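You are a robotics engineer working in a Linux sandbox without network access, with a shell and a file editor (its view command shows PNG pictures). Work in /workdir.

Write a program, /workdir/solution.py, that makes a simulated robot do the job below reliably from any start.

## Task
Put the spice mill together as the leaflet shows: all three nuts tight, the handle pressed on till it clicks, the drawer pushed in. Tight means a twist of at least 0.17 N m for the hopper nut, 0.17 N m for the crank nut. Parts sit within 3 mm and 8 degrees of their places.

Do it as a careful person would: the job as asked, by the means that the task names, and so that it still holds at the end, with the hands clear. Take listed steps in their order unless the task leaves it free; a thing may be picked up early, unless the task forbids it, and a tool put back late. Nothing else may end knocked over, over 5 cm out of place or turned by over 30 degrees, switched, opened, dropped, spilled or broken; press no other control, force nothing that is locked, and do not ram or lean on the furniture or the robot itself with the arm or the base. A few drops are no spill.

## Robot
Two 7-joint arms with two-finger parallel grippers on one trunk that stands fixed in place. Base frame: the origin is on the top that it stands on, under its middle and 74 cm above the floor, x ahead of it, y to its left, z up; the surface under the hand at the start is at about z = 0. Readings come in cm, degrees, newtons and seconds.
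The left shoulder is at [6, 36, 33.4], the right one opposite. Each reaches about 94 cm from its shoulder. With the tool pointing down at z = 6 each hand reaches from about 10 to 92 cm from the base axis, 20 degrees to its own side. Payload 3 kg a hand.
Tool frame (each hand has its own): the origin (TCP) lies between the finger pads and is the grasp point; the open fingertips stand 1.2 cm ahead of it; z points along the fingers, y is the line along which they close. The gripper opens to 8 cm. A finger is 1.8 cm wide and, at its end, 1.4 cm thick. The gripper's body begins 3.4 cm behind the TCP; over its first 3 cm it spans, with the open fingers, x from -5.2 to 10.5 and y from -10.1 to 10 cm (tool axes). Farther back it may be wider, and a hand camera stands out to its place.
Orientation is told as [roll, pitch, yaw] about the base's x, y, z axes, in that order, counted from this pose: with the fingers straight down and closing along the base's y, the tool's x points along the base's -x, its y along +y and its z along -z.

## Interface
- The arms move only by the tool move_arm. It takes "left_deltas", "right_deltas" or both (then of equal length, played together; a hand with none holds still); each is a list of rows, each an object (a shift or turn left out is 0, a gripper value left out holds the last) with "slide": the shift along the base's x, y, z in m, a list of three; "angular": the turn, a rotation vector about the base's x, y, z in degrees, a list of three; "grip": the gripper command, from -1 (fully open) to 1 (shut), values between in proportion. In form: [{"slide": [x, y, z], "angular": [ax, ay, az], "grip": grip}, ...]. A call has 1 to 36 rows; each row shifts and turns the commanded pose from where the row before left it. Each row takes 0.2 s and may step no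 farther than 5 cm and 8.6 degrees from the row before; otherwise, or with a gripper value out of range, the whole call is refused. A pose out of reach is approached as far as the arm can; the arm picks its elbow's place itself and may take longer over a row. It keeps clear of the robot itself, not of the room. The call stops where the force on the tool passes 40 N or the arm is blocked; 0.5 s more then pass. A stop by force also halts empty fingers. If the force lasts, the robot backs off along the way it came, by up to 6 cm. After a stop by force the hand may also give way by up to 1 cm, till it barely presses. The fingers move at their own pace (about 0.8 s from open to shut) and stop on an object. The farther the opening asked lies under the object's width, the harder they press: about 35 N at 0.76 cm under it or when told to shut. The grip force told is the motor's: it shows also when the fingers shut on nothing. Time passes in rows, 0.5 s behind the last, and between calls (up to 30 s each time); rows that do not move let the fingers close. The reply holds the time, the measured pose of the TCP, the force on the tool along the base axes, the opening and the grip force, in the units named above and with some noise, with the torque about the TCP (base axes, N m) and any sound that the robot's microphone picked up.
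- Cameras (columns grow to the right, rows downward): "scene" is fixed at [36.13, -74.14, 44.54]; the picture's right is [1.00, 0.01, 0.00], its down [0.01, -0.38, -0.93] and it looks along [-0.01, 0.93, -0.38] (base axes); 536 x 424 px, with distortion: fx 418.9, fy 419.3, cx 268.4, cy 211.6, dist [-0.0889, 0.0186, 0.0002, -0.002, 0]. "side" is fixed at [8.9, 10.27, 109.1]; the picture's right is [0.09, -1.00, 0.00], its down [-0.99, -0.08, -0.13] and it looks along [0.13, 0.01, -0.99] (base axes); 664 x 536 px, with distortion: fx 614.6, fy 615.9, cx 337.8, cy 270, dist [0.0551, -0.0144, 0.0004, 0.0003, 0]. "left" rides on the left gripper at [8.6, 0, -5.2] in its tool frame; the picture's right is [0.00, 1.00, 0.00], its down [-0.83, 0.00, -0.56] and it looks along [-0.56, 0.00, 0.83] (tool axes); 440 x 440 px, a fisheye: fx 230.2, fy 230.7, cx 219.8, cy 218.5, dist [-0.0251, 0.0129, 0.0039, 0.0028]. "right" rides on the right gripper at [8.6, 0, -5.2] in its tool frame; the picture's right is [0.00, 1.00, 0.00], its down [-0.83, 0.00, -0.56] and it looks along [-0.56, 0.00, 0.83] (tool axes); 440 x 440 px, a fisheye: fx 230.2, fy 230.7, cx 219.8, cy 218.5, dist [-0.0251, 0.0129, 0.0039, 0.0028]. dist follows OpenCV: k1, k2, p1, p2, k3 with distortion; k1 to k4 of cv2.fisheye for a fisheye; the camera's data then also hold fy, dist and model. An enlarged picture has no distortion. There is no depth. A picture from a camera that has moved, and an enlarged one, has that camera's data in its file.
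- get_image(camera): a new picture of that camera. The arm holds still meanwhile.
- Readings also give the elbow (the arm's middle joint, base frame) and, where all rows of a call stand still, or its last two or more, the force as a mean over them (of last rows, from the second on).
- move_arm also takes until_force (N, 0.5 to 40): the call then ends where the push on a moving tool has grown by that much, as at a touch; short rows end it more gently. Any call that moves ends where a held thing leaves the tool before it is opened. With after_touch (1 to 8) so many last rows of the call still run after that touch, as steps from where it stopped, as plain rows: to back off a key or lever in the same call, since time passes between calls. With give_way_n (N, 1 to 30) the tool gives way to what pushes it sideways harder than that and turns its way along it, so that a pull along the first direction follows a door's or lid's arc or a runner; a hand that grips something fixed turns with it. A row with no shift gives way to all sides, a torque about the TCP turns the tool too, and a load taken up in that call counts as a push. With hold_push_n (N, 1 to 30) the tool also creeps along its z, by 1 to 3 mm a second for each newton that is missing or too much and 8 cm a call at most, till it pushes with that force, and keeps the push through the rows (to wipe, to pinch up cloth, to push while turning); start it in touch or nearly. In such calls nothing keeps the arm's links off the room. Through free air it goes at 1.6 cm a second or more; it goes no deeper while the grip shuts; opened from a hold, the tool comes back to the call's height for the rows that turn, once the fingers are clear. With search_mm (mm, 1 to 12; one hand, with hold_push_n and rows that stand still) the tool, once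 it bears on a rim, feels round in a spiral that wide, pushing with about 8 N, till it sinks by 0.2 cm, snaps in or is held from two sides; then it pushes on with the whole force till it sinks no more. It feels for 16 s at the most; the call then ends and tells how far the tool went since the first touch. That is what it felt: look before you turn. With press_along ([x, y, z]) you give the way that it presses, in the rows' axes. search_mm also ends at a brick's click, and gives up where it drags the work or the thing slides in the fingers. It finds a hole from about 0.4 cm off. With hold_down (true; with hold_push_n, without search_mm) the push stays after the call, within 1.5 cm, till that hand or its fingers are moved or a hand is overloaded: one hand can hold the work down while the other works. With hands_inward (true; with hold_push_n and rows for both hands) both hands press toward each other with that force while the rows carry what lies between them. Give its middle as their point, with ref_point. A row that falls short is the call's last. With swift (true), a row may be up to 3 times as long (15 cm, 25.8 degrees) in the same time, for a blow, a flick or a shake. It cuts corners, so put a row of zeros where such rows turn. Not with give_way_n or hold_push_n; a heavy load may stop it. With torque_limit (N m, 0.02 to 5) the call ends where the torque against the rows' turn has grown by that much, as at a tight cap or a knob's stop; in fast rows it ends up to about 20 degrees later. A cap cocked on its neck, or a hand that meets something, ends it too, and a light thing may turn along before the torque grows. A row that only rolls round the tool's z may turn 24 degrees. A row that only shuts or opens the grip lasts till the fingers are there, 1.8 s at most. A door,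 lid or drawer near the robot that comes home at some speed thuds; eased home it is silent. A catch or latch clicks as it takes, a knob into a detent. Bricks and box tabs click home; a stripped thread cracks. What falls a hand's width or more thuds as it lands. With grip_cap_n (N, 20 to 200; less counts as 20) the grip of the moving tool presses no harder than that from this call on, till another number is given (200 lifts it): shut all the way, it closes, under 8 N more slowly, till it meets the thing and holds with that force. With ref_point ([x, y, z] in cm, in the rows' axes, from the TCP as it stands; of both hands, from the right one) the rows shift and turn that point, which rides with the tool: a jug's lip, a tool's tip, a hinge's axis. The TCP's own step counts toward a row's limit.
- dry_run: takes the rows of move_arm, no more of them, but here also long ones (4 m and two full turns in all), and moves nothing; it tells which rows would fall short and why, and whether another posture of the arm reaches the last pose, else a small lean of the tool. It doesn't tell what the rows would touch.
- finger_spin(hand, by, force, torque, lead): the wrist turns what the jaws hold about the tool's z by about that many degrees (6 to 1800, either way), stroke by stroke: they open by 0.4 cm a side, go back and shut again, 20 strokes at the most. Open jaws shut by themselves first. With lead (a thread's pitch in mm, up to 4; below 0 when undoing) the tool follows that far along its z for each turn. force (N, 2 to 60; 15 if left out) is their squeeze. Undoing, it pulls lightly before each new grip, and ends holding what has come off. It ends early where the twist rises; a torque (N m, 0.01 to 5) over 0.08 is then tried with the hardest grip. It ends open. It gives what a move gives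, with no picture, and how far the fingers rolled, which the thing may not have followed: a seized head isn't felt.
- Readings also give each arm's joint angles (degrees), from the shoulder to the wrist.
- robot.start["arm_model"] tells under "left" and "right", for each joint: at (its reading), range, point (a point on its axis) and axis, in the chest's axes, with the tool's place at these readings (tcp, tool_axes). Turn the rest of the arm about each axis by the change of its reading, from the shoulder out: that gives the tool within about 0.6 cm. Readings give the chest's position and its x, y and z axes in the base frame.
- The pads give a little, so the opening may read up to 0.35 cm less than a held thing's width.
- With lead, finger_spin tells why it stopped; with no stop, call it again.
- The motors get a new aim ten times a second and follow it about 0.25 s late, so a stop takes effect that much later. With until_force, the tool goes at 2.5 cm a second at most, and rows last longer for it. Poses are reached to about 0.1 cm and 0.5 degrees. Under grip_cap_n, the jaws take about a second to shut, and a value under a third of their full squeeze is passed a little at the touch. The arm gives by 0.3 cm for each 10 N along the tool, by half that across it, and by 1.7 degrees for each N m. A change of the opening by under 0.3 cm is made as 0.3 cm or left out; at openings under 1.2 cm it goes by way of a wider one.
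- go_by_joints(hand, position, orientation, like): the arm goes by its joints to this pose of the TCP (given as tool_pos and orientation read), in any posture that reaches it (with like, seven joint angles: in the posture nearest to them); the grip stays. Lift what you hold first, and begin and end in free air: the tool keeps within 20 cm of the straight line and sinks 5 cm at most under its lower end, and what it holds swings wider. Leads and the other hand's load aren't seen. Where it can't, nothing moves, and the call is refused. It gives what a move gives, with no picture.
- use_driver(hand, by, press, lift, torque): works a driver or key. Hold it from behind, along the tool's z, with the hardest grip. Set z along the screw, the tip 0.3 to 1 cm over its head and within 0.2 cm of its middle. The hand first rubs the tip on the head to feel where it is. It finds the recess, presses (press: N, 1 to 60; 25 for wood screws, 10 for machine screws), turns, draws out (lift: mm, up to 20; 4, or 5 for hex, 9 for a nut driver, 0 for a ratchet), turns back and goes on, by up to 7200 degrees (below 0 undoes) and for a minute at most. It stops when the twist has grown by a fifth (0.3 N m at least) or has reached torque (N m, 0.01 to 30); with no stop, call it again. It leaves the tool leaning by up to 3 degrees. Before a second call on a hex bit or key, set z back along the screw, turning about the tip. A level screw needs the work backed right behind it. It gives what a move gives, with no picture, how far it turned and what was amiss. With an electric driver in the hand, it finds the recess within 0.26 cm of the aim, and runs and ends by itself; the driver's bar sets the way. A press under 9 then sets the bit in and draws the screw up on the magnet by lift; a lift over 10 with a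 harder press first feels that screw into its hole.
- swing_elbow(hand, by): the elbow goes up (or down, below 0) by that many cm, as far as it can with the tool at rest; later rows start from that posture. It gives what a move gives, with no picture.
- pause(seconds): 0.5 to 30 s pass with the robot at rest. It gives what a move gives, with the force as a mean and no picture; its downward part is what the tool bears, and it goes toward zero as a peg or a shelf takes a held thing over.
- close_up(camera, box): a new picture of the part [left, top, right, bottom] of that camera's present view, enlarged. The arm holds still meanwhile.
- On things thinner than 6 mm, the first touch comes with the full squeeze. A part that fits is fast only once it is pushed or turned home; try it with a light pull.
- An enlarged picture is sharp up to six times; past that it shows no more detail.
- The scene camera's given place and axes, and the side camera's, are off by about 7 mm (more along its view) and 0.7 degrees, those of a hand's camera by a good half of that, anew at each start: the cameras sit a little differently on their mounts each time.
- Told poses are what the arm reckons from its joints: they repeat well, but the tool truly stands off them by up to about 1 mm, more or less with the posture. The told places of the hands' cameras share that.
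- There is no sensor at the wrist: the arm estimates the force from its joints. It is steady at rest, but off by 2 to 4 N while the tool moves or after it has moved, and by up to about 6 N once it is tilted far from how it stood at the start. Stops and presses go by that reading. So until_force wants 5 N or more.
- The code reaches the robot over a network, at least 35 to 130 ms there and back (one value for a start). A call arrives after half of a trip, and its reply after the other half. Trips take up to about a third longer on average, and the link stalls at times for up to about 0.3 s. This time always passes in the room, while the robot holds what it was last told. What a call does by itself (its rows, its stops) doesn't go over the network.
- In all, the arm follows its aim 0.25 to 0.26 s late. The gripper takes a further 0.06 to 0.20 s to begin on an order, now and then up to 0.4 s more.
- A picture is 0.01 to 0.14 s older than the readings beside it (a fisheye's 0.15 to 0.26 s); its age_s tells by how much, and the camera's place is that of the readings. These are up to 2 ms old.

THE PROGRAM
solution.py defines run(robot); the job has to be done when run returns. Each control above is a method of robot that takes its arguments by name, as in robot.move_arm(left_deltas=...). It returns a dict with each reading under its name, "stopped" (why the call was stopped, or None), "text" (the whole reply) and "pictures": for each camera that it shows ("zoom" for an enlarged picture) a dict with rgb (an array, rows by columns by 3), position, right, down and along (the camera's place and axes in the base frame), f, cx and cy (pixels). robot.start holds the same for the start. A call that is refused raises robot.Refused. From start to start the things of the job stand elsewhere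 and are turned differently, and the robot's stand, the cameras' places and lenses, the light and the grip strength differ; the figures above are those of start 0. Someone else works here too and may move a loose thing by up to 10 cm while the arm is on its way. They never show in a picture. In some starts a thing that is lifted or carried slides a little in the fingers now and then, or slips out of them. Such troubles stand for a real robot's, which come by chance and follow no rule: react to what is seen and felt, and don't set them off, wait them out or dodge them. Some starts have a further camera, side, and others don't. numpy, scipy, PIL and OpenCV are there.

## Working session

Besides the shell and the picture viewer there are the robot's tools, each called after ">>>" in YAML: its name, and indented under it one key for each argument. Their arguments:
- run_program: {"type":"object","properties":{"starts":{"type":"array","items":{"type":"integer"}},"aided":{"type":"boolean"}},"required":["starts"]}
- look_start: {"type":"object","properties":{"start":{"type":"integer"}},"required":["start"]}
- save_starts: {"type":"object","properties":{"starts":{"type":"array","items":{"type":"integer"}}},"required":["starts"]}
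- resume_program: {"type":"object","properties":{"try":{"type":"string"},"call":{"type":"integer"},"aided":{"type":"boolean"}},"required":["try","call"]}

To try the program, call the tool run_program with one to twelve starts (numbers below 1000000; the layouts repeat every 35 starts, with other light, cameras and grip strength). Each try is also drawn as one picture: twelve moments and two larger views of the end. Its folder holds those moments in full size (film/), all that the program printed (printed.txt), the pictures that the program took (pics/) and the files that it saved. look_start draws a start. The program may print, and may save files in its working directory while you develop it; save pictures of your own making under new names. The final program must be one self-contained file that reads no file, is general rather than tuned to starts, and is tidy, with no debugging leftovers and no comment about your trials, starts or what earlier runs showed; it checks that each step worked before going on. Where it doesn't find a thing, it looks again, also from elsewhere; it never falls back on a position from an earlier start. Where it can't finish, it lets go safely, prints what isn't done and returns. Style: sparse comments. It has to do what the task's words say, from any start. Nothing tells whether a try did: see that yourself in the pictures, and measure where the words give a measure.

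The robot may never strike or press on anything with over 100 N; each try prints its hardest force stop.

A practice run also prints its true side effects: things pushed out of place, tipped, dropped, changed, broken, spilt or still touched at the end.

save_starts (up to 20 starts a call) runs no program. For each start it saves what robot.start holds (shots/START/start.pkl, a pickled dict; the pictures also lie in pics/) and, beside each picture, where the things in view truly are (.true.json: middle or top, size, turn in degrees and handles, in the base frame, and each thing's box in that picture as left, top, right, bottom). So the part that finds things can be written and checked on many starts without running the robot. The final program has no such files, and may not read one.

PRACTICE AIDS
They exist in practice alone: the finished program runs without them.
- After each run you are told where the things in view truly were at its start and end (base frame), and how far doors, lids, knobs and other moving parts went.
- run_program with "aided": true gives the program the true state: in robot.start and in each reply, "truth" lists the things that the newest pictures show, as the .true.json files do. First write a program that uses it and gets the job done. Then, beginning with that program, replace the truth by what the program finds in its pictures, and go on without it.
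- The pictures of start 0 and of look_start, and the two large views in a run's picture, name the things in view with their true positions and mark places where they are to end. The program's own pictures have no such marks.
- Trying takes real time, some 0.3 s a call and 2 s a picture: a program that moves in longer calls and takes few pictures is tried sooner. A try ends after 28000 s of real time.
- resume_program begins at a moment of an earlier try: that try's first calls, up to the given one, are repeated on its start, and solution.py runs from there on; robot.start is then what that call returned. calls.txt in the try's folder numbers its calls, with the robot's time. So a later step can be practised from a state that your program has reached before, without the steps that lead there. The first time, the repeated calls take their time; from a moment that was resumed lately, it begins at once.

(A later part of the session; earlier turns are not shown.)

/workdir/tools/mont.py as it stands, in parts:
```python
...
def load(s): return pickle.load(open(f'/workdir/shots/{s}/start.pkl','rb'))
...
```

```bash
cd /workdir; cat src/i_drawer.py tools/dbg.py tools/fake.py tools/lib.py tools/x_0.py tools/build.py tools/all.sh
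```

```text
# ---------------------------------------------------------------- the drawer

DRAWER_SEAT, DRAWER_OUT, DRAWER_HALF = at(0, FRONT, SILL), 10.2, 5.0


def drawer_fitting(cell):
    way = [(0, -DRAWER_OUT, 3), (0, -DRAWER_OUT, 0.15), (0, -DRAWER_HALF, 0.15)]
    return Fitting(cell.case, [DRAWER_SEAT], (-30, -15, 0, 15, 30, 45), way)


def pressing(point, way, R):
    """The tool's pose with these axes at which the shut fingers, going this way, meet a face at this point."""
    spheres = finger_spheres(0)
    tips = spheres[spheres[:, 2] > -1]
    reach = ((tips[:, :3] - 0.6 * Z) @ R.T @ way + tips[:, 3]).max()
    return frame(point - reach * way - 0.6 * R[:, 2], R)


def plan_closing(cell):
    """The best way to push the drawer home by its knob, as (cost, hand, pose when it is home, posture), or None."""
    case, plans = cell.case.pose, []
    way, knob = case[:3, 1], apply(case @ DRAWER_SEAT, (0, -2.85, 1.92))
    for hand in cell.hands:
        room = hand.room(0, (cell.parts['drawer'],), alone=True)
        for yaw, tilt, lean in itertools.product((90, 270, 0, 180), (15, 30, 45, 60), (0, -30, 30)):
            T = pressing(knob, way, (case @ at(pitch=lean) @ at(roll=tilt) @ at(yaw=yaw) @ DOWN)[:3, :3])
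            start = shifted(T, -(DRAWER_HALF + 1.5) * way)
            plan = room.follow([shifted(start, 4 * Z), start, shifted(T, 0.2 * way)])
            if plan:
                plans.append((plan[0] + abs(lean) / 100 + (yaw % 180 == 0) * 0.3, hand, T, plan[1][0]))
    return min(plans, key=best, default=None)


def start_drawer(cell, part):
    """Slides the drawer half way in."""
    fitting = drawer_fitting(cell)
    move = fetch(cell, part, fitting)
    hand, way = move.hand, cell.case.pose[:3, 1]
    T = shifted(line_up(move, cell.case, fitting.way[1]), 0.15 * Z - DRAWER_HALF * way)
    hand.touch(T, 0.3, 8)
    log('slid', (hand.pose - T)[:3, 3].round(2), brief(cell.state, hand.name))  #D
    out = DRAWER_HALF + (T - hand.pose)[:3, 3] @ way
    if out > DRAWER_HALF + 0.6:
        raise Failed('the drawer does not go in')
    part.seat = at(y=-out) @ DRAWER_SEAT
    let_go(hand, cell.case.pose @ part.seat, move.width + 1.2, back(hand.pose, 5))
    tlog(cell, part)  #D


def fit_drawer(cell, part):
    if part.seat is None:
        start_drawer(cell, part)
    plan = plan_closing(cell)
    if not plan:
        raise Failed('no way to push the drawer')
    _, hand, T, q = plan
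    way = cell.case.pose[:3, 1]
    start = shifted(T, -(DRAWER_HALF + 1.5) * way)
    park(hand.other)
    hand.grip(0)
    hand.travel(q, shifted(start, 4 * Z))
    hand.line(start, 1.0)
    hand.touch(shifted(T, 0.6 * way), 0.2, 10)
    log('closed', (hand.pose - T)[:3, 3] @ way, brief(cell.state, hand.name), fmt(inv(cell.case.pose) @ T @ DOWN))  #D
    part.seat = DRAWER_SEAT
    part.pose = cell.case.pose @ part.seat
    hand.way_out.append(start)
    hand.back_out()
    hand.grip(8)
    sight(hand, cell.case)
    score, out = offset_along(hand, part, -way, DRAWER_HALF + 1)
    tlog(cell, part)  #D
    if score < SURE or out > 0.2:
        raise Failed('the drawer is not home')


# ---------------------------------------------------------------- making room round the case

def gap(blocks, points):
    return min(block_distance(blk, points).min() for blk in blocks)


def has_room(cell, pose):
    """Whether the mill can be built and its drawer put in with the case at this pose."""
    if not 25 < pose[0, 3] < 46 or min(norm((pose[:3, 3] - hand.arm.shoulder)[:2]) for hand in cell.hands) < 27:
        return False
    lane = np.concatenate([apply(pose @ at(y=-out) @ DRAWER_SEAT, DRAWER.mesh.points) for out in (3, 7, DRAWER_OUT)])
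    if gap(cell.stand + cell.parts['holder'].blocks + cell.parts['leaflet'].blocks, lane) < 3:
        return False
    parts = cell.parts
    cell.parts = {'case': Part(MILL, pose), 'drawer': Part(DRAWER), 'holder': parts['holder'], 'leaflet': parts['leaflet']}
    try:
        fitting = drawer_fitting(cell)
        plans = [hand.room(spread(width), alone=True).follow(way_in(fitting, DRAWER_SEAT, grasp))
                 for hand in cell.hands for grasp, width in grasps(DRAWER.holds, fitting.pitches)]
        return sum(plan[0] < 2.5 for plan in plans if plan) >= 2 and bool(plan_closing(cell))
    finally:
        cell.parts = parts


def swept(route):
    outline = np.concatenate([lifted(oblong(9.5, 6.6), 0.5), lifted(oblong(8.7, 5.5), CASE_TOP)])
    outline = np.linspace(outline, outline[[1, 2, 3, 0, 5, 6, 7, 4]], 12).reshape(-1, 3)
    return np.concatenate([apply(blend(A, B, s), outline) for A, B in zip(route, route[1:])
                           for s in np.linspace(0, 1, int(norm((A - B)[:3, 3]) / 1.5) + 2)])


def plan_room(cell):
    """The easiest route for the case to a place with room, and the loose parts that lie in its way."""
    start, plans = cell.case.pose, []
    loose = [part for part in cell.parts.values() if part.kind.holds and part.kind is not SPINDLE]
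    fixed = [cell.stand, cell.parts['holder'].blocks, cell.parts['leaflet'].blocks]
    things = fixed + [part.blocks for part in loose]
    now = np.array([gap(blocks, swept([start, start])) for blocks in things])
    for shift in grid(26, 2):
        goal = shifted(start, shift)
        if 26 < goal[0, 3] < 45:
            crowded = [gap(blocks, swept([goal, goal])) for blocks in things] < np.minimum(now - 0.3, 4)
            for via in ([], [shifted(start, shift * X)], [shifted(start, shift * Y)]) if not crowded[:3].any() else ():
                route = [start, *via, goal]
                points = swept(route)
                hit = crowded | ([gap(blocks, points) for blocks in things] < np.minimum(now - 0.3, 1.8))
                if not hit[:3].any():
                    length = np.abs(shift).sum() + 1 if via else norm(shift)
                    plans.append((length + 10 * hit.sum(), route, list(itertools.compress(loose, hit[3:]))))
    suits = {}
    for _, route, in_way in sorted(plans, key=best):
        goal = route[-1]
        key = tuple(goal[:2, 3].round(1))
        if key not in suits:
            suits[key] = all(has_room(cell, shifted(goal, error)) for error in (0 * X, X, -X, Y, -Y))
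        if suits[key] and plan_drag(cell, route):
            return route, in_way
    raise Failed('there is no place with room for the mill')


def plan_drag(cell, route):
    """A hand, its pose on the case and its first posture for drawing the case along this route, or None."""
    plans = []
    for hand, yaw in itertools.product(cell.hands, range(30, 360, 60)):
        hook = at(z=CASE_TOP - 0.15, yaw=yaw) @ DOWN
        poses = [pose @ hook for pose in route]
        plan = hand.room(1.3, (cell.case,), alone=True).follow([back(poses[0], 6), *poses, back(poses[-1], 6)])
        if plan:
            plans.append((plan[0], hand, hook, plan[1][0]))
    return min(plans, key=best, default=None)


def drag_case(cell, route):
    """Draws the bare case along by two fingers in its pocket, lifting them where they begin to wedge it down."""
    _, hand, hook, q = plan_drag(cell, route)
    park(hand.other)
    hand.grip(0)
    hand.travel(q, back(cell.case.pose @ hook, 6))
    if sight(hand, cell.case) < SURE:
        raise Failed('the case is not where it was')
    T = cell.case.pose @ hook
    hand.line(back(T, 2.5))
    if hand.touch(T, 0.4, 10) and norm((hand.pose - T)[:3, 3]) > 0.5:
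        raise Failed('the fingers do not go into the pocket')
    hand.settle(T)
    hand.grip(1.3)
    hand.way_out = []
    for pose in route[1:]:
        for _ in range(int(norm((pose @ hook - hand.pose)[:2, 3]) * 2) + 4):
            left = (pose @ hook - hand.pose)[:3, 3] * (1, 1, 0)
            if norm(left) < 0.3:
                break
            rise = np.clip(0.025 * (hand.read('force')[2] + 3), -0.1, 0.4) - max(0, (hand.pose - T)[2, 3] - 0.5)
            hand.play([{'slide': list((unit(left) * min(norm(left), 1) + rise * Z) / 300)}] * 3)
            log('drag', brief(cell.state, hand.name))  #D
    cell.place(cell.case, shifted(cell.case.pose, (hand.pose - T)[:3, 3] * (1, 1, 0)))
    hand.grip(0)
    hand.play([{'slide': [0, 0, 0.01]}] * 6)
    if sight(hand, cell.case, 1.5) < SURE:
        raise Failed('the case is not seen where it was drawn')


def make_room(cell, case):
    for _ in range(10):
        if has_room(cell, case.pose):
            return
        route, in_way = plan_room(cell)
        log('room', [T[:2, 3].round().tolist() for T in route], [part.kind.name for part in in_way])  #D
        if not in_way:
            drag_case(cell, route)
            continue
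        reserved = [block(blend(A, B, s) @ at(z=5), (9.5, 6.6, 5)) for A, B in zip(route, route[1:]) for s in (0.3, 0.6, 1)]
        move = min(itertools.islice(plan_shifts(cell, in_way[0], in_way[0].pose, reserved), 6), key=best, default=None)
        if not move:
            raise Failed(f'the {in_way[0].kind.name} cannot be put aside')
        take(in_way[0], move)
        put(move.hand, move.goal, move.q_to)
    raise Failed('there is no room round the case')

# ---- debugging (not in the final build)
import pickle, time, warnings
warnings.filterwarnings('ignore',message='Gimbal')
np.set_printoptions(suppress=True,linewidth=200)
DBG=dict(n=0,cell=None,save=True)
def fmt(T): return f"{T[:3,3].round(2)} ypr{(Rotation.from_matrix(T[:3,:3]).as_euler('ZYX',degrees=True).round(1)+0)}"
def log(*a):
    c=DBG['cell']; print(f"[{c.state['time_s'] if c else 0:.0f}s #{getattr(c,'ncalls',0)}]",*a,file=open('log.txt','a'))
def overlay(v,items,screens=(),scale=1.0):
    g=np.clip(np.log(.5)/np.log(np.clip(np.median(v.rgb)/255,.05,.9)),.55,1.2)
    im=cv2.resize((255*(v.rgb[:,:,::-1]/255.)**g).astype(np.uint8),None,fx=scale,fy=scale,interpolation=cv2.INTER_CUBIC)
    for (mesh,T),col in zip(items,itertools.cycle([(255,255,0),(255,0,255),(0,255,0)])):
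        p,_=traced(v,mesh,T,screens,130)
        for u in (v.project(apply(T,p))+.5)*scale-.5: cv2.circle(im,tuple((u*16).round().astype(int)),12,col,-1,cv2.LINE_AA,4)
    return im
def dbg(name,v,items=(),screens=(),**more):
    if not DBG['save']: return
    DBG['n']+=1; name=f"d{DBG['n']:03d}_{name.replace(' ','_')}"
    cv2.imwrite(name+'.png',overlay(v,items,screens))
    d=dict(rgb=v.rgb,told=v.told,mount=v.mount,focal=v.focal,centre=v.centre,lens=v.lens,dist=v.dist,poses=[T for _,T in items],**more)
    pickle.dump(d,open(name+'.pkl','wb'))
def mkview(d,mount=None):
    T=d['told']; return View(dict(rgb=d['rgb'],position=T[:3,3],right=T[:3,0],down=T[:3,1],along=T[:3,2],f=d['focal'][0],fy=d['focal'][1],cx=d['centre'][0],cy=d['centre'][1],model=d.get('lens'),dist=d.get('dist')),d.get('mount',np.eye(4)) if mount is None else mount)
def brief(r,h):
    t=[l for l in r['text'].splitlines() if not l.startswith(('left_','right_','chest','time_s','stops so far')) and 'joints allow' not in l]
    return f"pos{r[h+'_tool_pos']} o{r[h+'_orientation']} F{r[h+'_force']} M{r[h+'_moment']} w{r[h+'_width']} g{r[h+'_grip_force']}"
TRUE={'spice mill case':(CASE,at()),'mill hopper':(HOPPER,at()),'burr spindle':(SPINDLE,at(z=.8)),'spindle holder':(HOLDER,at()),'burr ring':(RING,at()),'spindle collar':(COLLAR,at()),'hopper nut':(NUT,at()),'crank nut':(CAP,at()),'crank handle':(HANDLE,at(-1.75,0,1.4,pitch=94)),'mill crank':(CRANK,at(-3.58)),'mill drawer':(DRAWER,at(0,-3.25)),'mill leaflet':(LEAFLET,at(0,-9.6))}
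def true_parts(things):
    P={}
    for t in things:
        k,o=TRUE[t['name']]; n=k.name if k.name not in P else k.name+' 2'
        P[n]=Part(k,at(*t['centre'][:2],0,t['yaw'])@o)
    if 'holder' not in P and 'spindle' in P: P['holder']=Part(HOLDER,P['spindle'].pose@at(z=-.8))
    return P
def dbg_call(cell,control,arguments,reply):
    DBG['cell']=cell; cell.ncalls=getattr(cell,'ncalls',0)+1
    if 'left_tool_pos' in reply:
        t=[l for l in reply['text'].splitlines() if not l.startswith(('left_','right_','chest','time_s','stops so far')) and 'joints allow' not in l]
        if t: log(control,'says',t)
    if 'truth' in reply: DBG['truth']=reply['truth']['things'] if isinstance(reply['truth'],dict) else reply['truth']
def tlog(c,*parts):
    """true places in the case frame (aided runs)"""
    if 'truth' not in DBG: return
    c.call('get_image',camera='scene'); th=DBG['truth']
    cs=[t for t in th if t['name']=='spice mill case']
    for t in th:
        if any(TRUE.get(t['name'],(0,))[0] is p.kind and norm(p.middle-t['centre'])<6 for p in parts):
            C=at(*cs[0]['centre'][:2],0,cs[0]['yaw']) if cs else c.case.pose
            log('  TRUE',t['name'],'rel',apply(inv(C),t['centre']).round(2),'yaw',round(wrap(t['yaw']-yaw_of(C))),'tilt',t['tilt'],t['foot_top_z'])
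KINDS={k.name:k for k in (CASE,HOLDER,SPINDLE,RING,HOPPER,NUT,COLLAR,CRANK,CAP,HANDLE,DRAWER,LEAFLET)}
def checkpoint(c,name):
    if not DBG['save']: return
    c.call('pause',seconds=.5); c.model=getattr(c,'model',None) or {k:c.robot.start[k] for k in('arm_model','chest position')}
    d=dict(model=c.model,lenses={n:dict(rgb=np.zeros((2,2,3),np.uint8),size=v.size,told=v.told,focal=v.focal,centre=v.centre,lens=v.lens,dist=v.dist) for n,v in c.lenses.items()},
           parts={n:(p.kind.name,p.pose,p.seat) for n,p in c.parts.items()},ncalls=c.ncalls,
           hands=[(h.mount,h.home,next((n for n,p in c.parts.items() if p is h.held),None),h.grasp,h.span) for h in c.hands])
    pickle.dump(d,open(f'ck_{name}.pkl','wb')); log('CHECKPOINT',name)
def make_cell(robot):
    if RESUME is None:
        c=Cell(robot); c.model={k:robot.start[k] for k in('arm_model','chest position')}; return c
    import base64; d=pickle.loads(base64.b64decode(RESUME))
    robot.start.update(d['model']); robot.start['pictures']={}
    c=Cell(robot); c.model=d['model']; c.ncalls=d['ncalls']
    for n,l in d['lenses'].items(): c.lenses[n]=mkview(l); c.lenses[n].size=l['size']
    for n,(k,pose,seat) in d['parts'].items(): c.parts[n]=Part(KINDS[k],pose); c.parts[n].seat=seat
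    for h,(h.mount,h.home,held,h.grasp,h.span) in zip(c.hands,d['hands']): h.held=c.parts.get(held)
    return c
def layout_truth(robot):
    th=robot.start['truth']; th=th['things'] if isinstance(th,dict) else th
    def d(L): return sum(min(norm(np.array(t['centre'])-u['centre']) for u in L if u['name']==t['name']) for t in th if t['name'] in TRUE)
    k=min(LAYOUTS,key=lambda k:d(LAYOUTS[k])); log('layout',k,round(d(LAYOUTS[k]),1)); return LAYOUTS[k]
LAYOUTS=None
RESUME=None
"""kinematic dry run of the whole job with perfect perception"""
from lib import *
import lib,time,traceback
G=lib.__dict__
class Fake(Stub):
    def move_arm(s,**k):
        h=next(h for h in s.c.hands if h.name+'_deltas' in k); T=h.pose; q=h.q; st=s.c.state
        for r in k[h.name+'_deltas']:
            if 'grip' in r:
                w=(1-r['grip'])*4; st[h.name+'_width']=max(w,s.hold) if w<.01 else w
            if 'slide' in r or 'angular' in r:
                T=frame(T[:3,3]+100*np.array(r.get('slide',(0,0,0))),turn(r.get('angular',(0,0,0)))@T[:3,:3])
                o=h.arm.postures(T)
                if not len(o): s.notes.append('noIK'); continue
                q=o[norm(o-q).argmin()]
        setq(h,q); st['stopped']=None; st['text']='snap'; return st
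    def go_by_joints(s,hand,like,**k):
        h=next(h for h in s.c.hands if h.name==hand); s.deg+=np.abs(h.q-like).max(); setq(h,np.array(like)); s.c.state['stopped']=None; return s.c.state
def dry(s,verbose=False,steps=None):
    r=Fake(s); r.hold=0; r.deg=0; r.notes=[]; c=Cell(r); r.c=c; c.state=dict(c.state); c.parts=true_parts(TRUTH[str(s%35)])
    for h in c.hands: setq(h,h.home)
    DBG['save']=False; out=[]
    def lg(*a):
        if verbose and a[0] in('fit plan','shift plan','stop','pushes','closed','STEP'): print('  ',*a)
        if a[0]=='shift plan': out.append('shift:'+a[1])
        if a[0]=='room': out.append(f'room{a[1:]}'.replace('.0','').replace(' ',''))
        if a[0]=='fit plan' and a[3]>4: out.append(f'{a[1]}~{a[3]}')
    take0=G.setdefault('take0',G['take'])
    def take(p,m):
        r.hold=m.width
        try: take0(p,m)
        finally: r.hold=0
    def mc(h):
        k=c.parts['crank']; k.seat=at(z=CRANK_FOOT,yaw=0 if DBG.get('tight') else yaw_of(k.seat)); c.place(c.case,c.case.pose); return 0
    def rd(h,*a): DBG['tight']=c.parts['crank nut'].seat is not None; return True
    DBG['tight']=False
    G.update(log=lg,take=take,sight=lambda *a:1,inspect=lambda h:1,offset_along=lambda *a:(1,0),measure_square=lambda h:0,measure_crank=mc,run_down=rd,brief=lambda *a:'',dbg_call=lambda *a:0)
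    t0=time.time()
    try:
        if 'prepare' in G: G['prepare'](c)
        for title,name,step in STEPS[:steps]:
            t=time.time(); lg('STEP',title); step(c,c.parts[name])
            if time.time()-t>25: out.append(f'slow:{name}:{time.time()-t:.0f}')
        clear_away(c); res='ok'
    except Failed as e:
        res=f'FAIL {title}: {e}'
        if verbose: traceback.print_exc(limit=-4)
    print(s,res,out,set(r.notes) or '',f'{time.time()-t0:.0f}s {r.deg:.0f}deg',flush=True)
    return c
if __name__=='__main__':
    v='-v' in sys.argv
    for s in [int(a) for a in sys.argv[1:] if a.isdigit()]: dry(s,v,1 if '-1' in sys.argv else None)
import sys,glob,pickle,json,os
sys.path.insert(0,'/workdir/tools')
import build
exec(compile(build.source(False),'src','exec'))
from mont import mont
TRUTH=json.load(open('/workdir/truth_all.json'))
def loadd(pat): return [pickle.load(open(f,'rb')) for f in sorted(glob.glob(pat))]
def show(ims,cols=4,w=440,name='m'): cv2.imwrite(f'/workdir/v/{name}.png',mont([cv2.resize(i,(w,w*i.shape[0]//i.shape[1])) for i in ims],cols,w))
class Stub:
    class Refused(Exception): pass
    def __init__(self,s): self.start=pickle.load(open(f'/workdir/shots/{s%35}/start.pkl','rb'))
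def offline(s,ck=None):
    c=Cell(Stub(s)); c.state=dict(c.state); c.parts=true_parts(TRUTH[str(s%35)])
    for h in c.hands: setq(h,h.home)
    if ck:
        d=pickle.load(open(ck,'rb'))
        for n,(k,pose,seat) in d['parts'].items(): c.parts[n]=Part(KINDS[k],pose); c.parts[n].seat=seat
    return c
def setq(h,q):
    T=h.arm.tool(q); s=h.cell.state; s[h.name+'_joint angles']=list(q); s[h.name+'_tool_pos']=list(T[:3,3])
    s[h.name+'_orientation']=list(Rotation.from_matrix((T@DOWN)[:3,:3]).as_euler('xyz',degrees=True))
def why(room,T):
    qs=room.arm.postures(T,6.)
    if not len(qs): return 'noIK'
    g=room.clearance(qs); q=qs[g.argmax()]
    if g.max()>0: return f'ok{g.max():.1f}'
    c,r=room.arm.spheres(q,room.extra); c=c[0]; owner=np.r_[OWNER,[7]*len(room.extra)]; out=[]
    for i,b in enumerate(room.blocks):
        d=block_distance(b,c)-r-np.where(owner<6,1.5,0); k=d.argmin()
        if d[k]<0: out.append(f'blk{b[1].round(1)}:link{owner[k]}#{k}:{d[k]:.1f}')
    for b in room.stand:
        d=np.where(owner>=3,block_distance(b,c)-r-.3,9); k=d.argmin()
        if d[k]<0: out.append(f'stand{b[1].round(1)}:link{owner[k]}:{d[k]:.1f}')
    return f'{g.max():.1f} '+' '.join(out)
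SEATS={'spindle':at(z=5.47),'burr ring':at(z=6.95),'hopper':at(z=8.6),'hopper nut':at(7.2,0,9.1),'hopper nut 2':at(-7.2,0,9.1),'collar':at(z=13.1),'crank':at(z=14.35),'crank nut':at(z=15.15),'handle':at(7.2,0,15.1)}
def built(s,n=9):
    c=offline(s)
    for k in list(SEATS)[:n]: c.parts[k].seat=SEATS[k]
    c.place(c.case,c.case.pose); return c
def short(room,T):
    w=why(room,T).split(' ',1)
    if len(w)==1 or not w[1]: return w[0]
    items=[x for x in w[1].replace('blk','\nblk').replace('stand','\nstand').split('\n') if x]
    return min(items,key=lambda x:float(x.split(':')[-1])).strip()
def B(h,tag=''): log(tag,brief(h.cell.state,h.name))
def snap(h,tag,pts,m=3,items=()):
    v=h.zoom(pts,m); dbg(tag,v,items,tool=h.pose,w=h.width)
def spindle_look(h,c):
    sp=c.parts['spindle']; v=h.zoom(apply(sp.pose,[(0,0,8),(0,0,10.8)]),1.0); sc=screens_for(h,sp)
    s,T=refine([v],SPINDLE.mesh,sp.pose,(.02,.02,.1,3,3,10),.3,sc,pivot=(0,0,.6)); dbg('lean',v,[(SPINDLE.mesh,T)],sc,tool=h.pose)
    log('spindle',round(s,2),fmt(inv(c.parts['case'].pose)@T),'tip',apply(inv(c.parts['case'].pose)@T,(0,0,10.8)).round(2))
import sys,glob,re
final='--final' in sys.argv
extra=[a for a in sys.argv[1:] if a.endswith('.py')]
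ck=[a for a in sys.argv[1:] if a.endswith('.pkl')]
def source(final=False,extra=()):
    s=''.join(open(f).read() for f in sorted(glob.glob('/workdir/src/*.py')))
    if final: s=''.join(l for l in s.splitlines(True) if not l.rstrip().endswith('#D'))
    else: s+=open('/workdir/tools/dbg.py').read()+''.join(open(f).read() for f in extra)
    return s.rstrip()+'\n'
if __name__=='__main__':
    s=source(final,extra)
    import json; s=s.replace('LAYOUTS=None','LAYOUTS='+repr({k:[{a:t[a] for a in('name','centre','yaw')} for t in v] for k,v in json.load(open('/workdir/truth_all.json')).items()}))
    if ck:
        import base64,pickle; b=open(ck[0],'rb').read(); s=s.replace('RESUME=None','RESUME='+repr(base64.b64encode(b))); print('resume at call',pickle.loads(b)['ncalls'])
    compile(s,'solution.py','exec'); open('/workdir/solution.py','w').write(s); print(len(s.splitlines()),'lines')
#!/bin/bash
# usage: all.sh flags starts...
f=$1; shift; a=(); b=(); i=0; for s in "$@"; do if (( i++ % 2 )); then b+=($s); else a+=($s); fi; done
cd /workdir/tools; export OMP_NUM_THREADS=1
python3 fake.py $f "${a[@]}" > /tmp/f0.txt 2>&1 & python3 fake.py $f "${b[@]}" > /tmp/f1.txt 2>&1; wait; sort -n /tmp/f0.txt /tmp/f1.txt | tr -d "'" | cut -c1-330
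```

View /workdir/v/map.png

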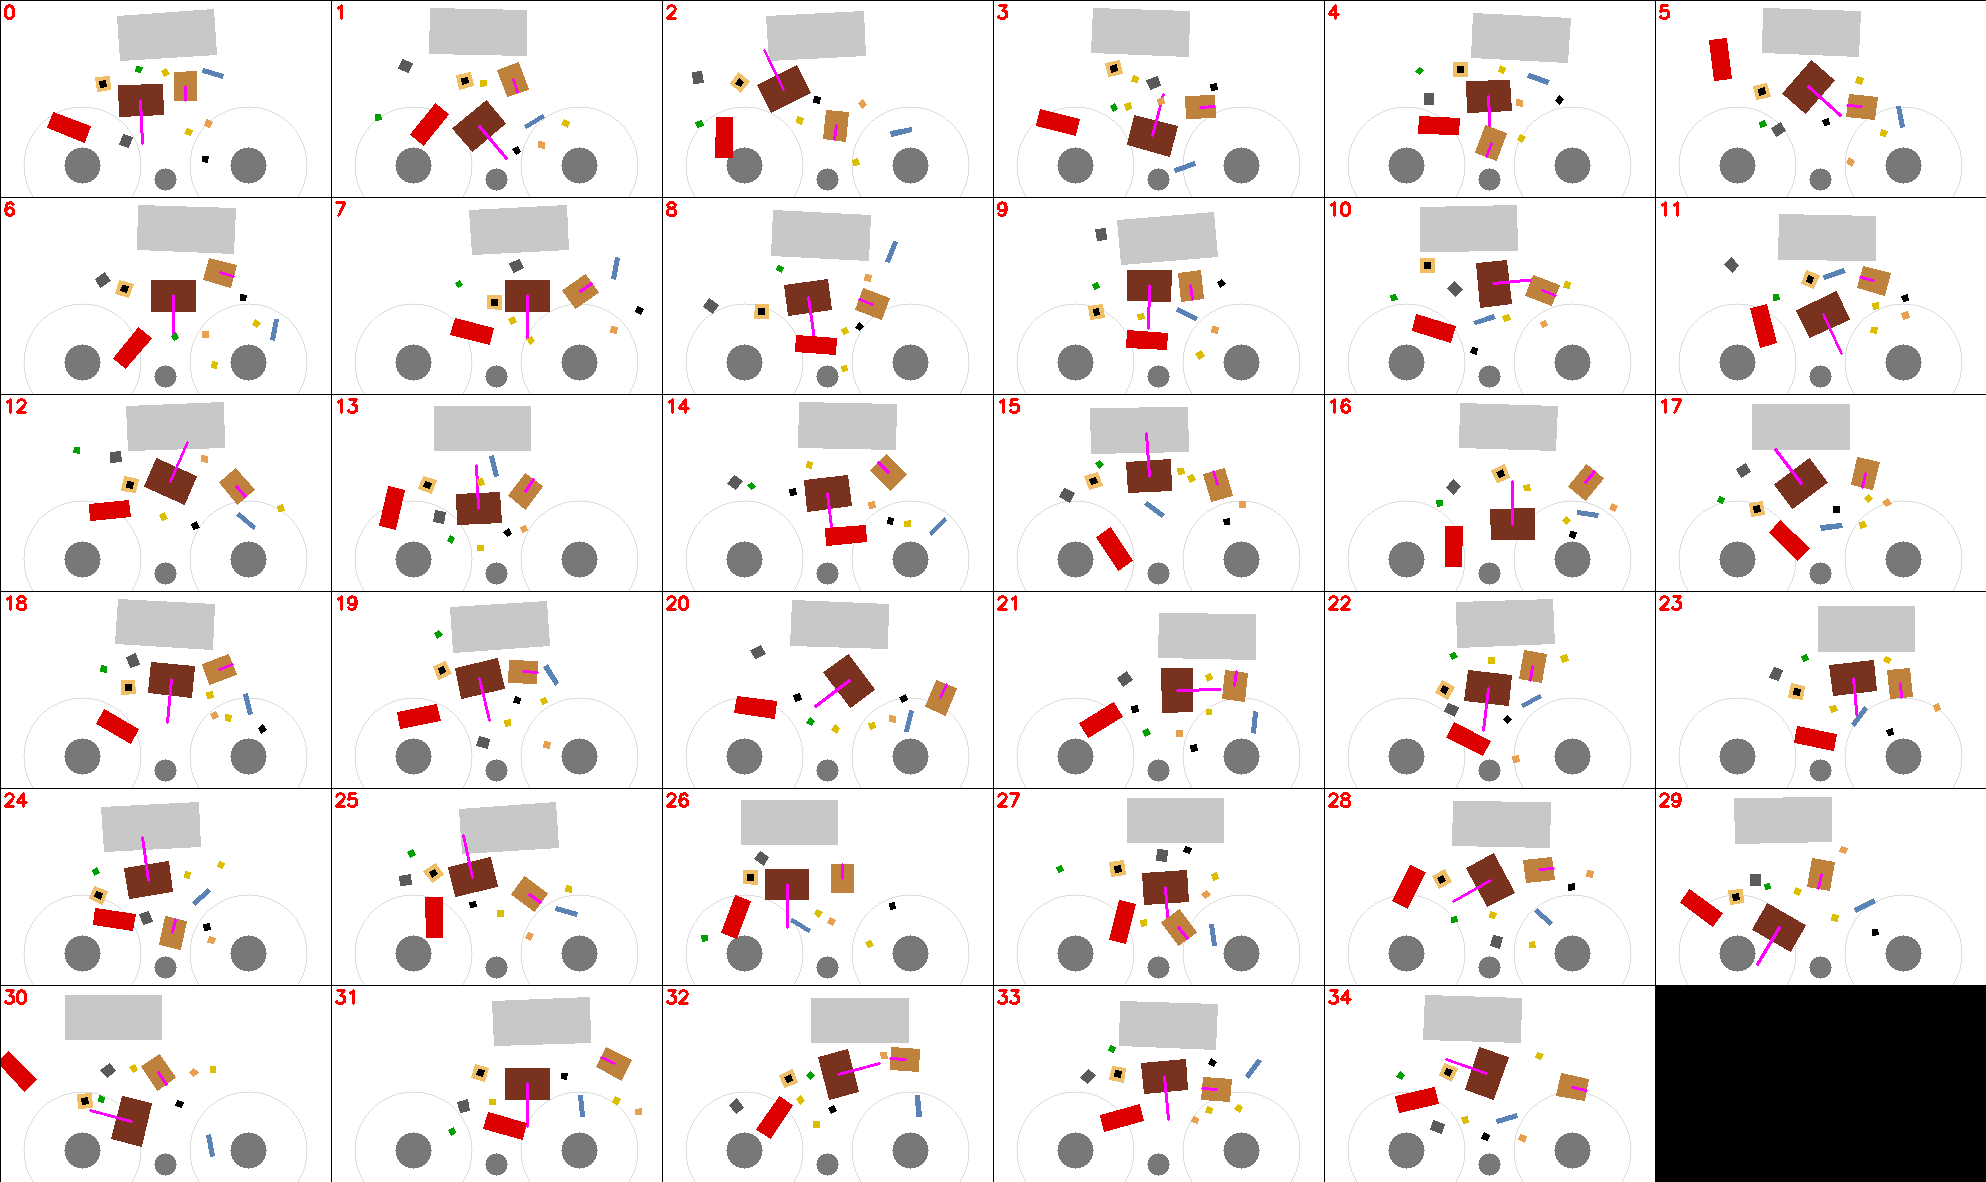

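```bash
cd /workdir; cat tools/x_2.py; ls runs | tail -5; ls runs/030_start20 | head -20; cat runs/030_start20/printed.txt | tail; python3 -c "
import json;t=json.load(open('truth_all.json'))
for x in t['0']: print(x)"; cat shots/0/pics/*scene*.true.json | head -c 1500
```

```text
def tc(c,tag):
    c.call('get_image',camera='scene'); t=[t for t in DBG['truth'] if t['name']=='spice mill case'][0]
    log(tag,'TRUE',t['centre'],t['yaw'],t['tilt'],t['foot_top_z'],'thought',fmt(c.case.pose))
def run(robot):
    c=make_cell(robot); case=c.case; h=c.hands[0]
    for width in (0,1.3):
        room=h.room(0,(case,)); holds=[at(0,0,8.45,y) for y in range(30,360,60)]
        plans=[(room.follow([back(case.pose@G@DOWN,6),case.pose@G@DOWN]),G@DOWN) for G in holds]
        plan,G=min((p for p in plans if p[0]),key=lambda p:p[0][0])
        h.grip(0); h.travel(plan[1][0],back(case.pose@G,6)); sight(h,case); T=case.pose@G
        h.line(back(T,3)); h.touch(T,.4,10); h.settle(T); h.grip(width); B(h,'grip'); tc(c,'gripped')
        C0=case.pose; A=C0
        for goal in (at(4,0),at(4,-4),at(0,0),at(0,-9),at(0,0),at(-4,-4),at(3,-4),at(0,0)):
            Bb=C0@goal; n=int(norm((A-Bb)[:3,3])/.4)+1
            h.play([{'slide':list((Bb-A)[:3,3]/100/n)}]*n); A=Bb; B(h,'moved')
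            c.place(case,h.pose@inv(G)); tc(c,'goal '+fmt(Bb))
        h.grip(0); h.play(h.rows(back(h.pose,6),1)); tc(c,'released'); case.pose=at(*case.pose[:2,3],0,yaw_of(case.pose)); sight(h,case,3); tc(c,'sighted')
    park(h)
026_start18
027_start18
028_start20
029_start20
030_start20
calls.txt
d001_sight_case.pkl
d001_sight_case.png
d002_sight_case.pkl
d002_sight_case.png
d003_sight_case.pkl
d003_sight_case.png
d004_sight_case.pkl
d004_sight_case.png
film
film.png
log.txt
pics
printed.txt
solution.py
{'name': 'burr ring', 'centre': [16.7, 17.1, 1.2], 'size': [4.2, 4.8, 2.4], 'yaw': -110.0, 'tilt': 0, 'foot_top_z': [0.0, 2.4]}
{'name': 'burr spindle', 'centre': [41.6, 27.1, 6.2], 'size': [2.6, 2.6, 10.8], 'yaw': -83.0, 'tilt': 0, 'foot_top_z': [0.8, 11.6]}
{'name': 'crank handle', 'centre': [24.1, -18.5, 1.3], 'size': [2.6, 2.6, 3.5], 'yaw': 155.0, 'tilt': 94, 'foot_top_z': [-0.1, 2.7]}
{'name': 'crank nut', 'centre': [8.8, -17.2, 1.0], 'size': [2.5, 2.5, 2.0], 'yaw': -4.0, 'tilt': 0, 'foot_top_z': [0.0, 2.0]}
{'name': 'hopper nut', 'centre': [20.6, -10.0, 0.7], 'size': [2.5, 2.5, 1.3], 'yaw': -23.0, 'tilt': 0, 'foot_top_z': [0.0, 1.3]}
{'name': 'hopper nut', 'centre': [46.5, 0.2, 0.7], 'size': [2.5, 2.5, 1.3], 'yaw': -53.0, 'tilt': 0, 'foot_top_z': [0.0, 1.3]}
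{'name': 'mill crank', 'centre': [46.0, -20.5, 1.2], 'size': [9.2, 1.8, 2.4], 'yaw': -106.0, 'tilt': 0, 'foot_top_z': [0.0, 2.4]}
{'name': 'mill drawer', 'centre': [40.5, -8.6, 1.9], 'size': [9.6, 12.3, 3.8], 'yaw': -89.0, 'tilt': 0, 'foot_top_z': [0.0, 3.9]}
{'name': 'mill hopper', 'centre': [22.7, 42.0, 2.3], 'size': [17.4, 7.2, 4.5], 'yaw': 69.0, 'tilt': 0, 'foot_top_z': [0.0, 4.5]}
{'name': 'mill leaflet', 'centre': [62.6, -0.7, 13.3], 'size': [42.0, 19.3, 26.5], 'yaw': -86.0, 'tilt': 0, 'foot_top_z': [0.0, 26.5]}
{'name': 'spice mill case', 'centre': [34.4, 10.7, 5.3], 'size': [19.0, 13.2, 10.5], 'yaw': -88.0, 'tilt': 0, 'foot_top_z': [0.0, 10.5]}
{'name': 'spindle collar', 'centre': [47.8, 11.7, 0.6], 'size': [2.4, 2.4, 1.1], 'yaw': -104.0, 'tilt': 0, 'foot_top_z': [0.0, 1.1]}
{'name': 'spindle holder', 'centre': [41.6, 27.1, 0.9], 'size': [6.0, 6.0, 1.8], 'yaw': -83.0, 'tilt': 0, 'foot_top_z': [0.0, 1.8]}
{"time_s": 0.0, "things": [{"name": "spice mill case", "centre": [34.4, 10.7, 5.3], "size": [19.0, 13.2, 10.5], "yaw": -88.0, "tilt": 0, "foot_top_z": [0.0, 10.5], "box": [231, 199, 295, 274]}, {"name": "burr spindle", "centre": [41.6, 27.1, 6.2], "size": [2.6, 2.6, 10.8], "yaw": -83.0, "tilt": 0, "foot_top_z": [0.8, 11.6], "box": [287, 182, 297, 220]}, {"name": "burr ring", "centre": [16.7, 17.1, 1.2], "size": [4.2, 4.8, 2.4], "yaw": -110.0, "tilt": 0, "foot_top_z": [0.0, 2.4], "box": [181, 228, 200, 245]}, {"name": "mill hopper", "centre": [22.7, 42.0, 2.3], "size": [17.4, 7.2, 4.5], "yaw": 69.0, "tilt": 0, "foot_top_z": [0.0, 4.5], "box": [209, 187, 243, 215]}, {"name": "spindle collar", "centre": [47.8, 11.7, 0.6], "size": [2.4, 2.4, 1.1], "yaw": -104.0, "tilt": 0, "foot_top_z": [0.0, 1.1], "box": [317, 244, 327, 253]}, {"name": "mill crank", "centre": [46.0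, -20.5, 1.2], "size": [9.2, 1.8, 2.4], "yaw": -106.0, "tilt": 0, "foot_top_z": [0.0, 2.4], "box": [321, 321, 340, 364]}, {"name": "mill drawer", "centre": [40.5, -8.6, 1.9], "size": [9.6, 12.3, 3.8], "yaw": -89.0, "tilt": 0, "foot_top_z": [0.0, 3.9], "box": [261, 270, 330, 317]}, {"name": "hopper nut", "centre": [20.6, -10.0, 0.7], "size": [2.5, 2.5, 1.3], "yaw": -23.0, "tilt": 0, "foot_top_z": [0.0, 1.3], "box": [177, 296, 192, 310]}, {"name": "hopper nut", "centre": [46.5, 0.2, 0.7], "size": [2.5, 2.5, 1.3], "yaw": -53.0, "tilt": 0, "foot_top_z": [0.0, 1.3], "box": [315, 269, 328, 278]}, {"name": "crank nut", "centr
```

```bash
cd /workdir; tools/all.sh -v 2 9 | head -60; cat /tmp/f0.txt | cut -c1-200 | head -40; echo; cat /tmp/f1.txt | cut -c1-200 | head -40
```

```text
   STEP burr ring in its pocket
   STEP burr ring in its pocket
   STEP collar on the spindle
   STEP crank along the case
   STEP crank nut tight
   STEP crank on the square
   STEP first hopper nut tight
   STEP first hopper nut tight
   STEP handle pressed on
   STEP hopper on the case
   STEP hopper on the case
   STEP room round the case
   STEP room round the case
   STEP second hopper nut tight
   STEP spindle in its bearing
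   STEP spindle in its bearing
   fit plan burr ring left 2.61 4.2 [-0.21 -0.12  2.  ] ypr[-150.   45.    0.]
   fit plan burr ring left 3.83 4.2 [0.21 0.12 2.  ] ypr[30. 45.  0.]
   fit plan collar left 1.25 2.35 [ 0.09 -0.08  1.59] ypr[-40.  20.   0.]
   fit plan crank nut right 0.54 2.4 [0.   0.   1.35] ypr[-160.    0.    0.]
   fit plan crank right 1.16 1.78 [1.6  0.   1.35] ypr[180.   0.   0.]
   fit plan handle left 2.36 2.6 [-0.34  0.    2.36] ypr[180.  80.   0.]
   fit plan hopper nut left 0.9 2.4 [0.   0.   1.35] ypr[-60.   0.   0.]
   fit plan hopper nut left 5.89 2.4 [0.   0.   1.35] ypr[0. 0. 0.]
   fit plan hopper nut right 0.97 2.4 [0.   0.   1.35] ypr[180.   0.   0.]
   fit plan hopper right 1.77 1.8 [-0.12  0.    4.63] ypr[180.  20.   0.]
   fit plan hopper right 1.84 1.8 [-0.12  0.    4.63] ypr[180.  20.   0.]
   fit plan spindle left 0.87 1.0 [0.1  0.06 7.98] ypr[30. 20.  0.]
   fit plan spindle right 0.62 1.0 [0.   0.12 7.98] ypr[90. 20.  0.]
   shift plan handle right 2.96 [ 19.91 -24.47   1.63] ypr[-6. 46.  0.] [ 29.52 -30.88   1.51] ypr[ -30.   86. -180.]
   shift plan hopper left 3.16 [18.55 45.09  4.62] ypr[19. 50.  0.] [ 40. -36.   0.] ypr[-150.    0.    0.]
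   shift plan hopper nut left 1.64 [  9.41 -17.95   1.59] ypr[-153.  -20.    0.] [ 16. -12.   0.] ypr[-60.   0.   0.]
   stop left [41.21 10.86 14.1 ] ypr[75. 90.  0.] [  4.  28.  -6. 137.  75.  97.  14.] 45 [39.4   4.1  16.85] ypr[90.  0.  0.]
  File "src", line 1216, in let_go
  File "src", line 1216, in let_go
  File "src", line 1318, in leave
  File "src", line 1318, in leave
  File "src", line 846, in line
  File "src", line 846, in line
  File "src", line 891, in back_out
  File "src", line 891, in back_out
Traceback (most recent call last):
Traceback (most recent call last):
lib.Failed: the left hand did not get there: out of reach
lib.Failed: the left hand did not get there: out of reach
2 FAIL first hopper nut tight: the left hand did not get there: out of reach ["room([[39,19],[27,19],[27,17]],[hoppernut])", room([[39,19],[27,19],[27,17]],[]), shift:hopper, hopper nut~5.89] {noIK} 25s 1591deg
9 FAIL handle pressed on: the left hand did not get there: out of reach [shift:hopper nut, shift:handle] {noIK} 21s 2592deg
Traceback (most recent call last):
  File "src", line 1318, in leave
  File "src", line 1216, in let_go
  File "src", line 891, in back_out
  File "src", line 846, in line
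lib.Failed: the left hand did not get there: out of reach
   STEP room round the case
   STEP spindle in its bearing
   fit plan spindle left 0.87 1.0 [0.1  0.06 7.98] ypr[30. 20.  0.]
   STEP burr ring in its pocket
   fit plan burr ring left 2.61 4.2 [-0.21 -0.12  2.  ] ypr[-150.   45.    0.]
   STEP hopper on the case
   shift plan hopper left 3.16 [18.55 45.09  4.62] ypr[19. 50.  0.] [ 40. -36.   0.] ypr[-150.    0.    0.]
   fit plan hopper right 1.84 1.8 [-0.12  0.    4.63] ypr[180.  20.   0.]
   STEP first hopper nut tight
   fit plan hopper nut left 5.89 2.4 [0.   0.   1.35] ypr[0. 0. 0.]
2 FAIL first hopper nut tight: the left hand did not get there: out of reach ["room([[39,19],[27,19],[27,17]],['hoppernut'])", 'room([[39,19],[27,19],[27,17]],[])', 'shift:hopper', 'hopper nut~5.89'] 

Traceback (most recent call last):
  File "src", line 1318, in leave
  File "src", line 1216, in let_go
  File "src", line 891, in back_out
  File "src", line 846, in line
lib.Failed: the left hand did not get there: out of reach
   STEP room round the case
   STEP spindle in its bearing
   fit plan spindle right 0.62 1.0 [0.   0.12 7.98] ypr[90. 20.  0.]
   STEP burr ring in its pocket
   fit plan burr ring left 3.83 4.2 [0.21 0.12 2.  ] ypr[30. 45.  0.]
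   STEP hopper on the case
   fit plan hopper right 1.77 1.8 [-0.12  0.    4.63] ypr[180.  20.   0.]
   STEP first hopper nut tight
   shift plan hopper nut left 1.64 [  9.41 -17.95   1.59] ypr[-153.  -20.    0.] [ 16. -12.   0.] ypr[-60.   0.   0.]
   fit plan hopper nut left 0.9 2.4 [0.   0.   1.35] ypr[-60.   0.   0.]
   STEP second hopper nut tight
   fit plan hopper nut right 0.97 2.4 [0.   0.   1.35] ypr[180.   0.   0.]
   STEP collar on the spindle
   fit plan collar left 1.25 2.35 [ 0.09 -0.08  1.59] ypr[-40.  20.   0.]
   STEP crank on the square
   fit plan crank right 1.16 1.78 [1.6  0.   1.35] ypr[180.   0.   0.]
   STEP crank nut tight
   fit plan crank nut right 0.54 2.4 [0.   0.   1.35] ypr[-160.    0.    0.]
   stop left [41.21 10.86 14.1 ] ypr[75. 90.  0.] [  4.  28.  -6. 137.  75.  97.  14.] 45 [39.4   4.1  16.85] ypr[90.  0.  0.]
   STEP crank along the case
   STEP handle pressed on
   shift plan handle right 2.96 [ 19.91 -24.47   1.63] ypr[-6. 46.  0.] [ 29.52 -30.88   1.51] ypr[ -30.   86. -180.]
   fit plan handle left 2.36 2.6 [-0.34  0.    2.36] ypr[180.  80.   0.]
9 FAIL handle pressed on: the left hand did not get there: out of reach ['shift:hopper nut', 'shift:handle'] {'noIK'} 21s 2592deg
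```

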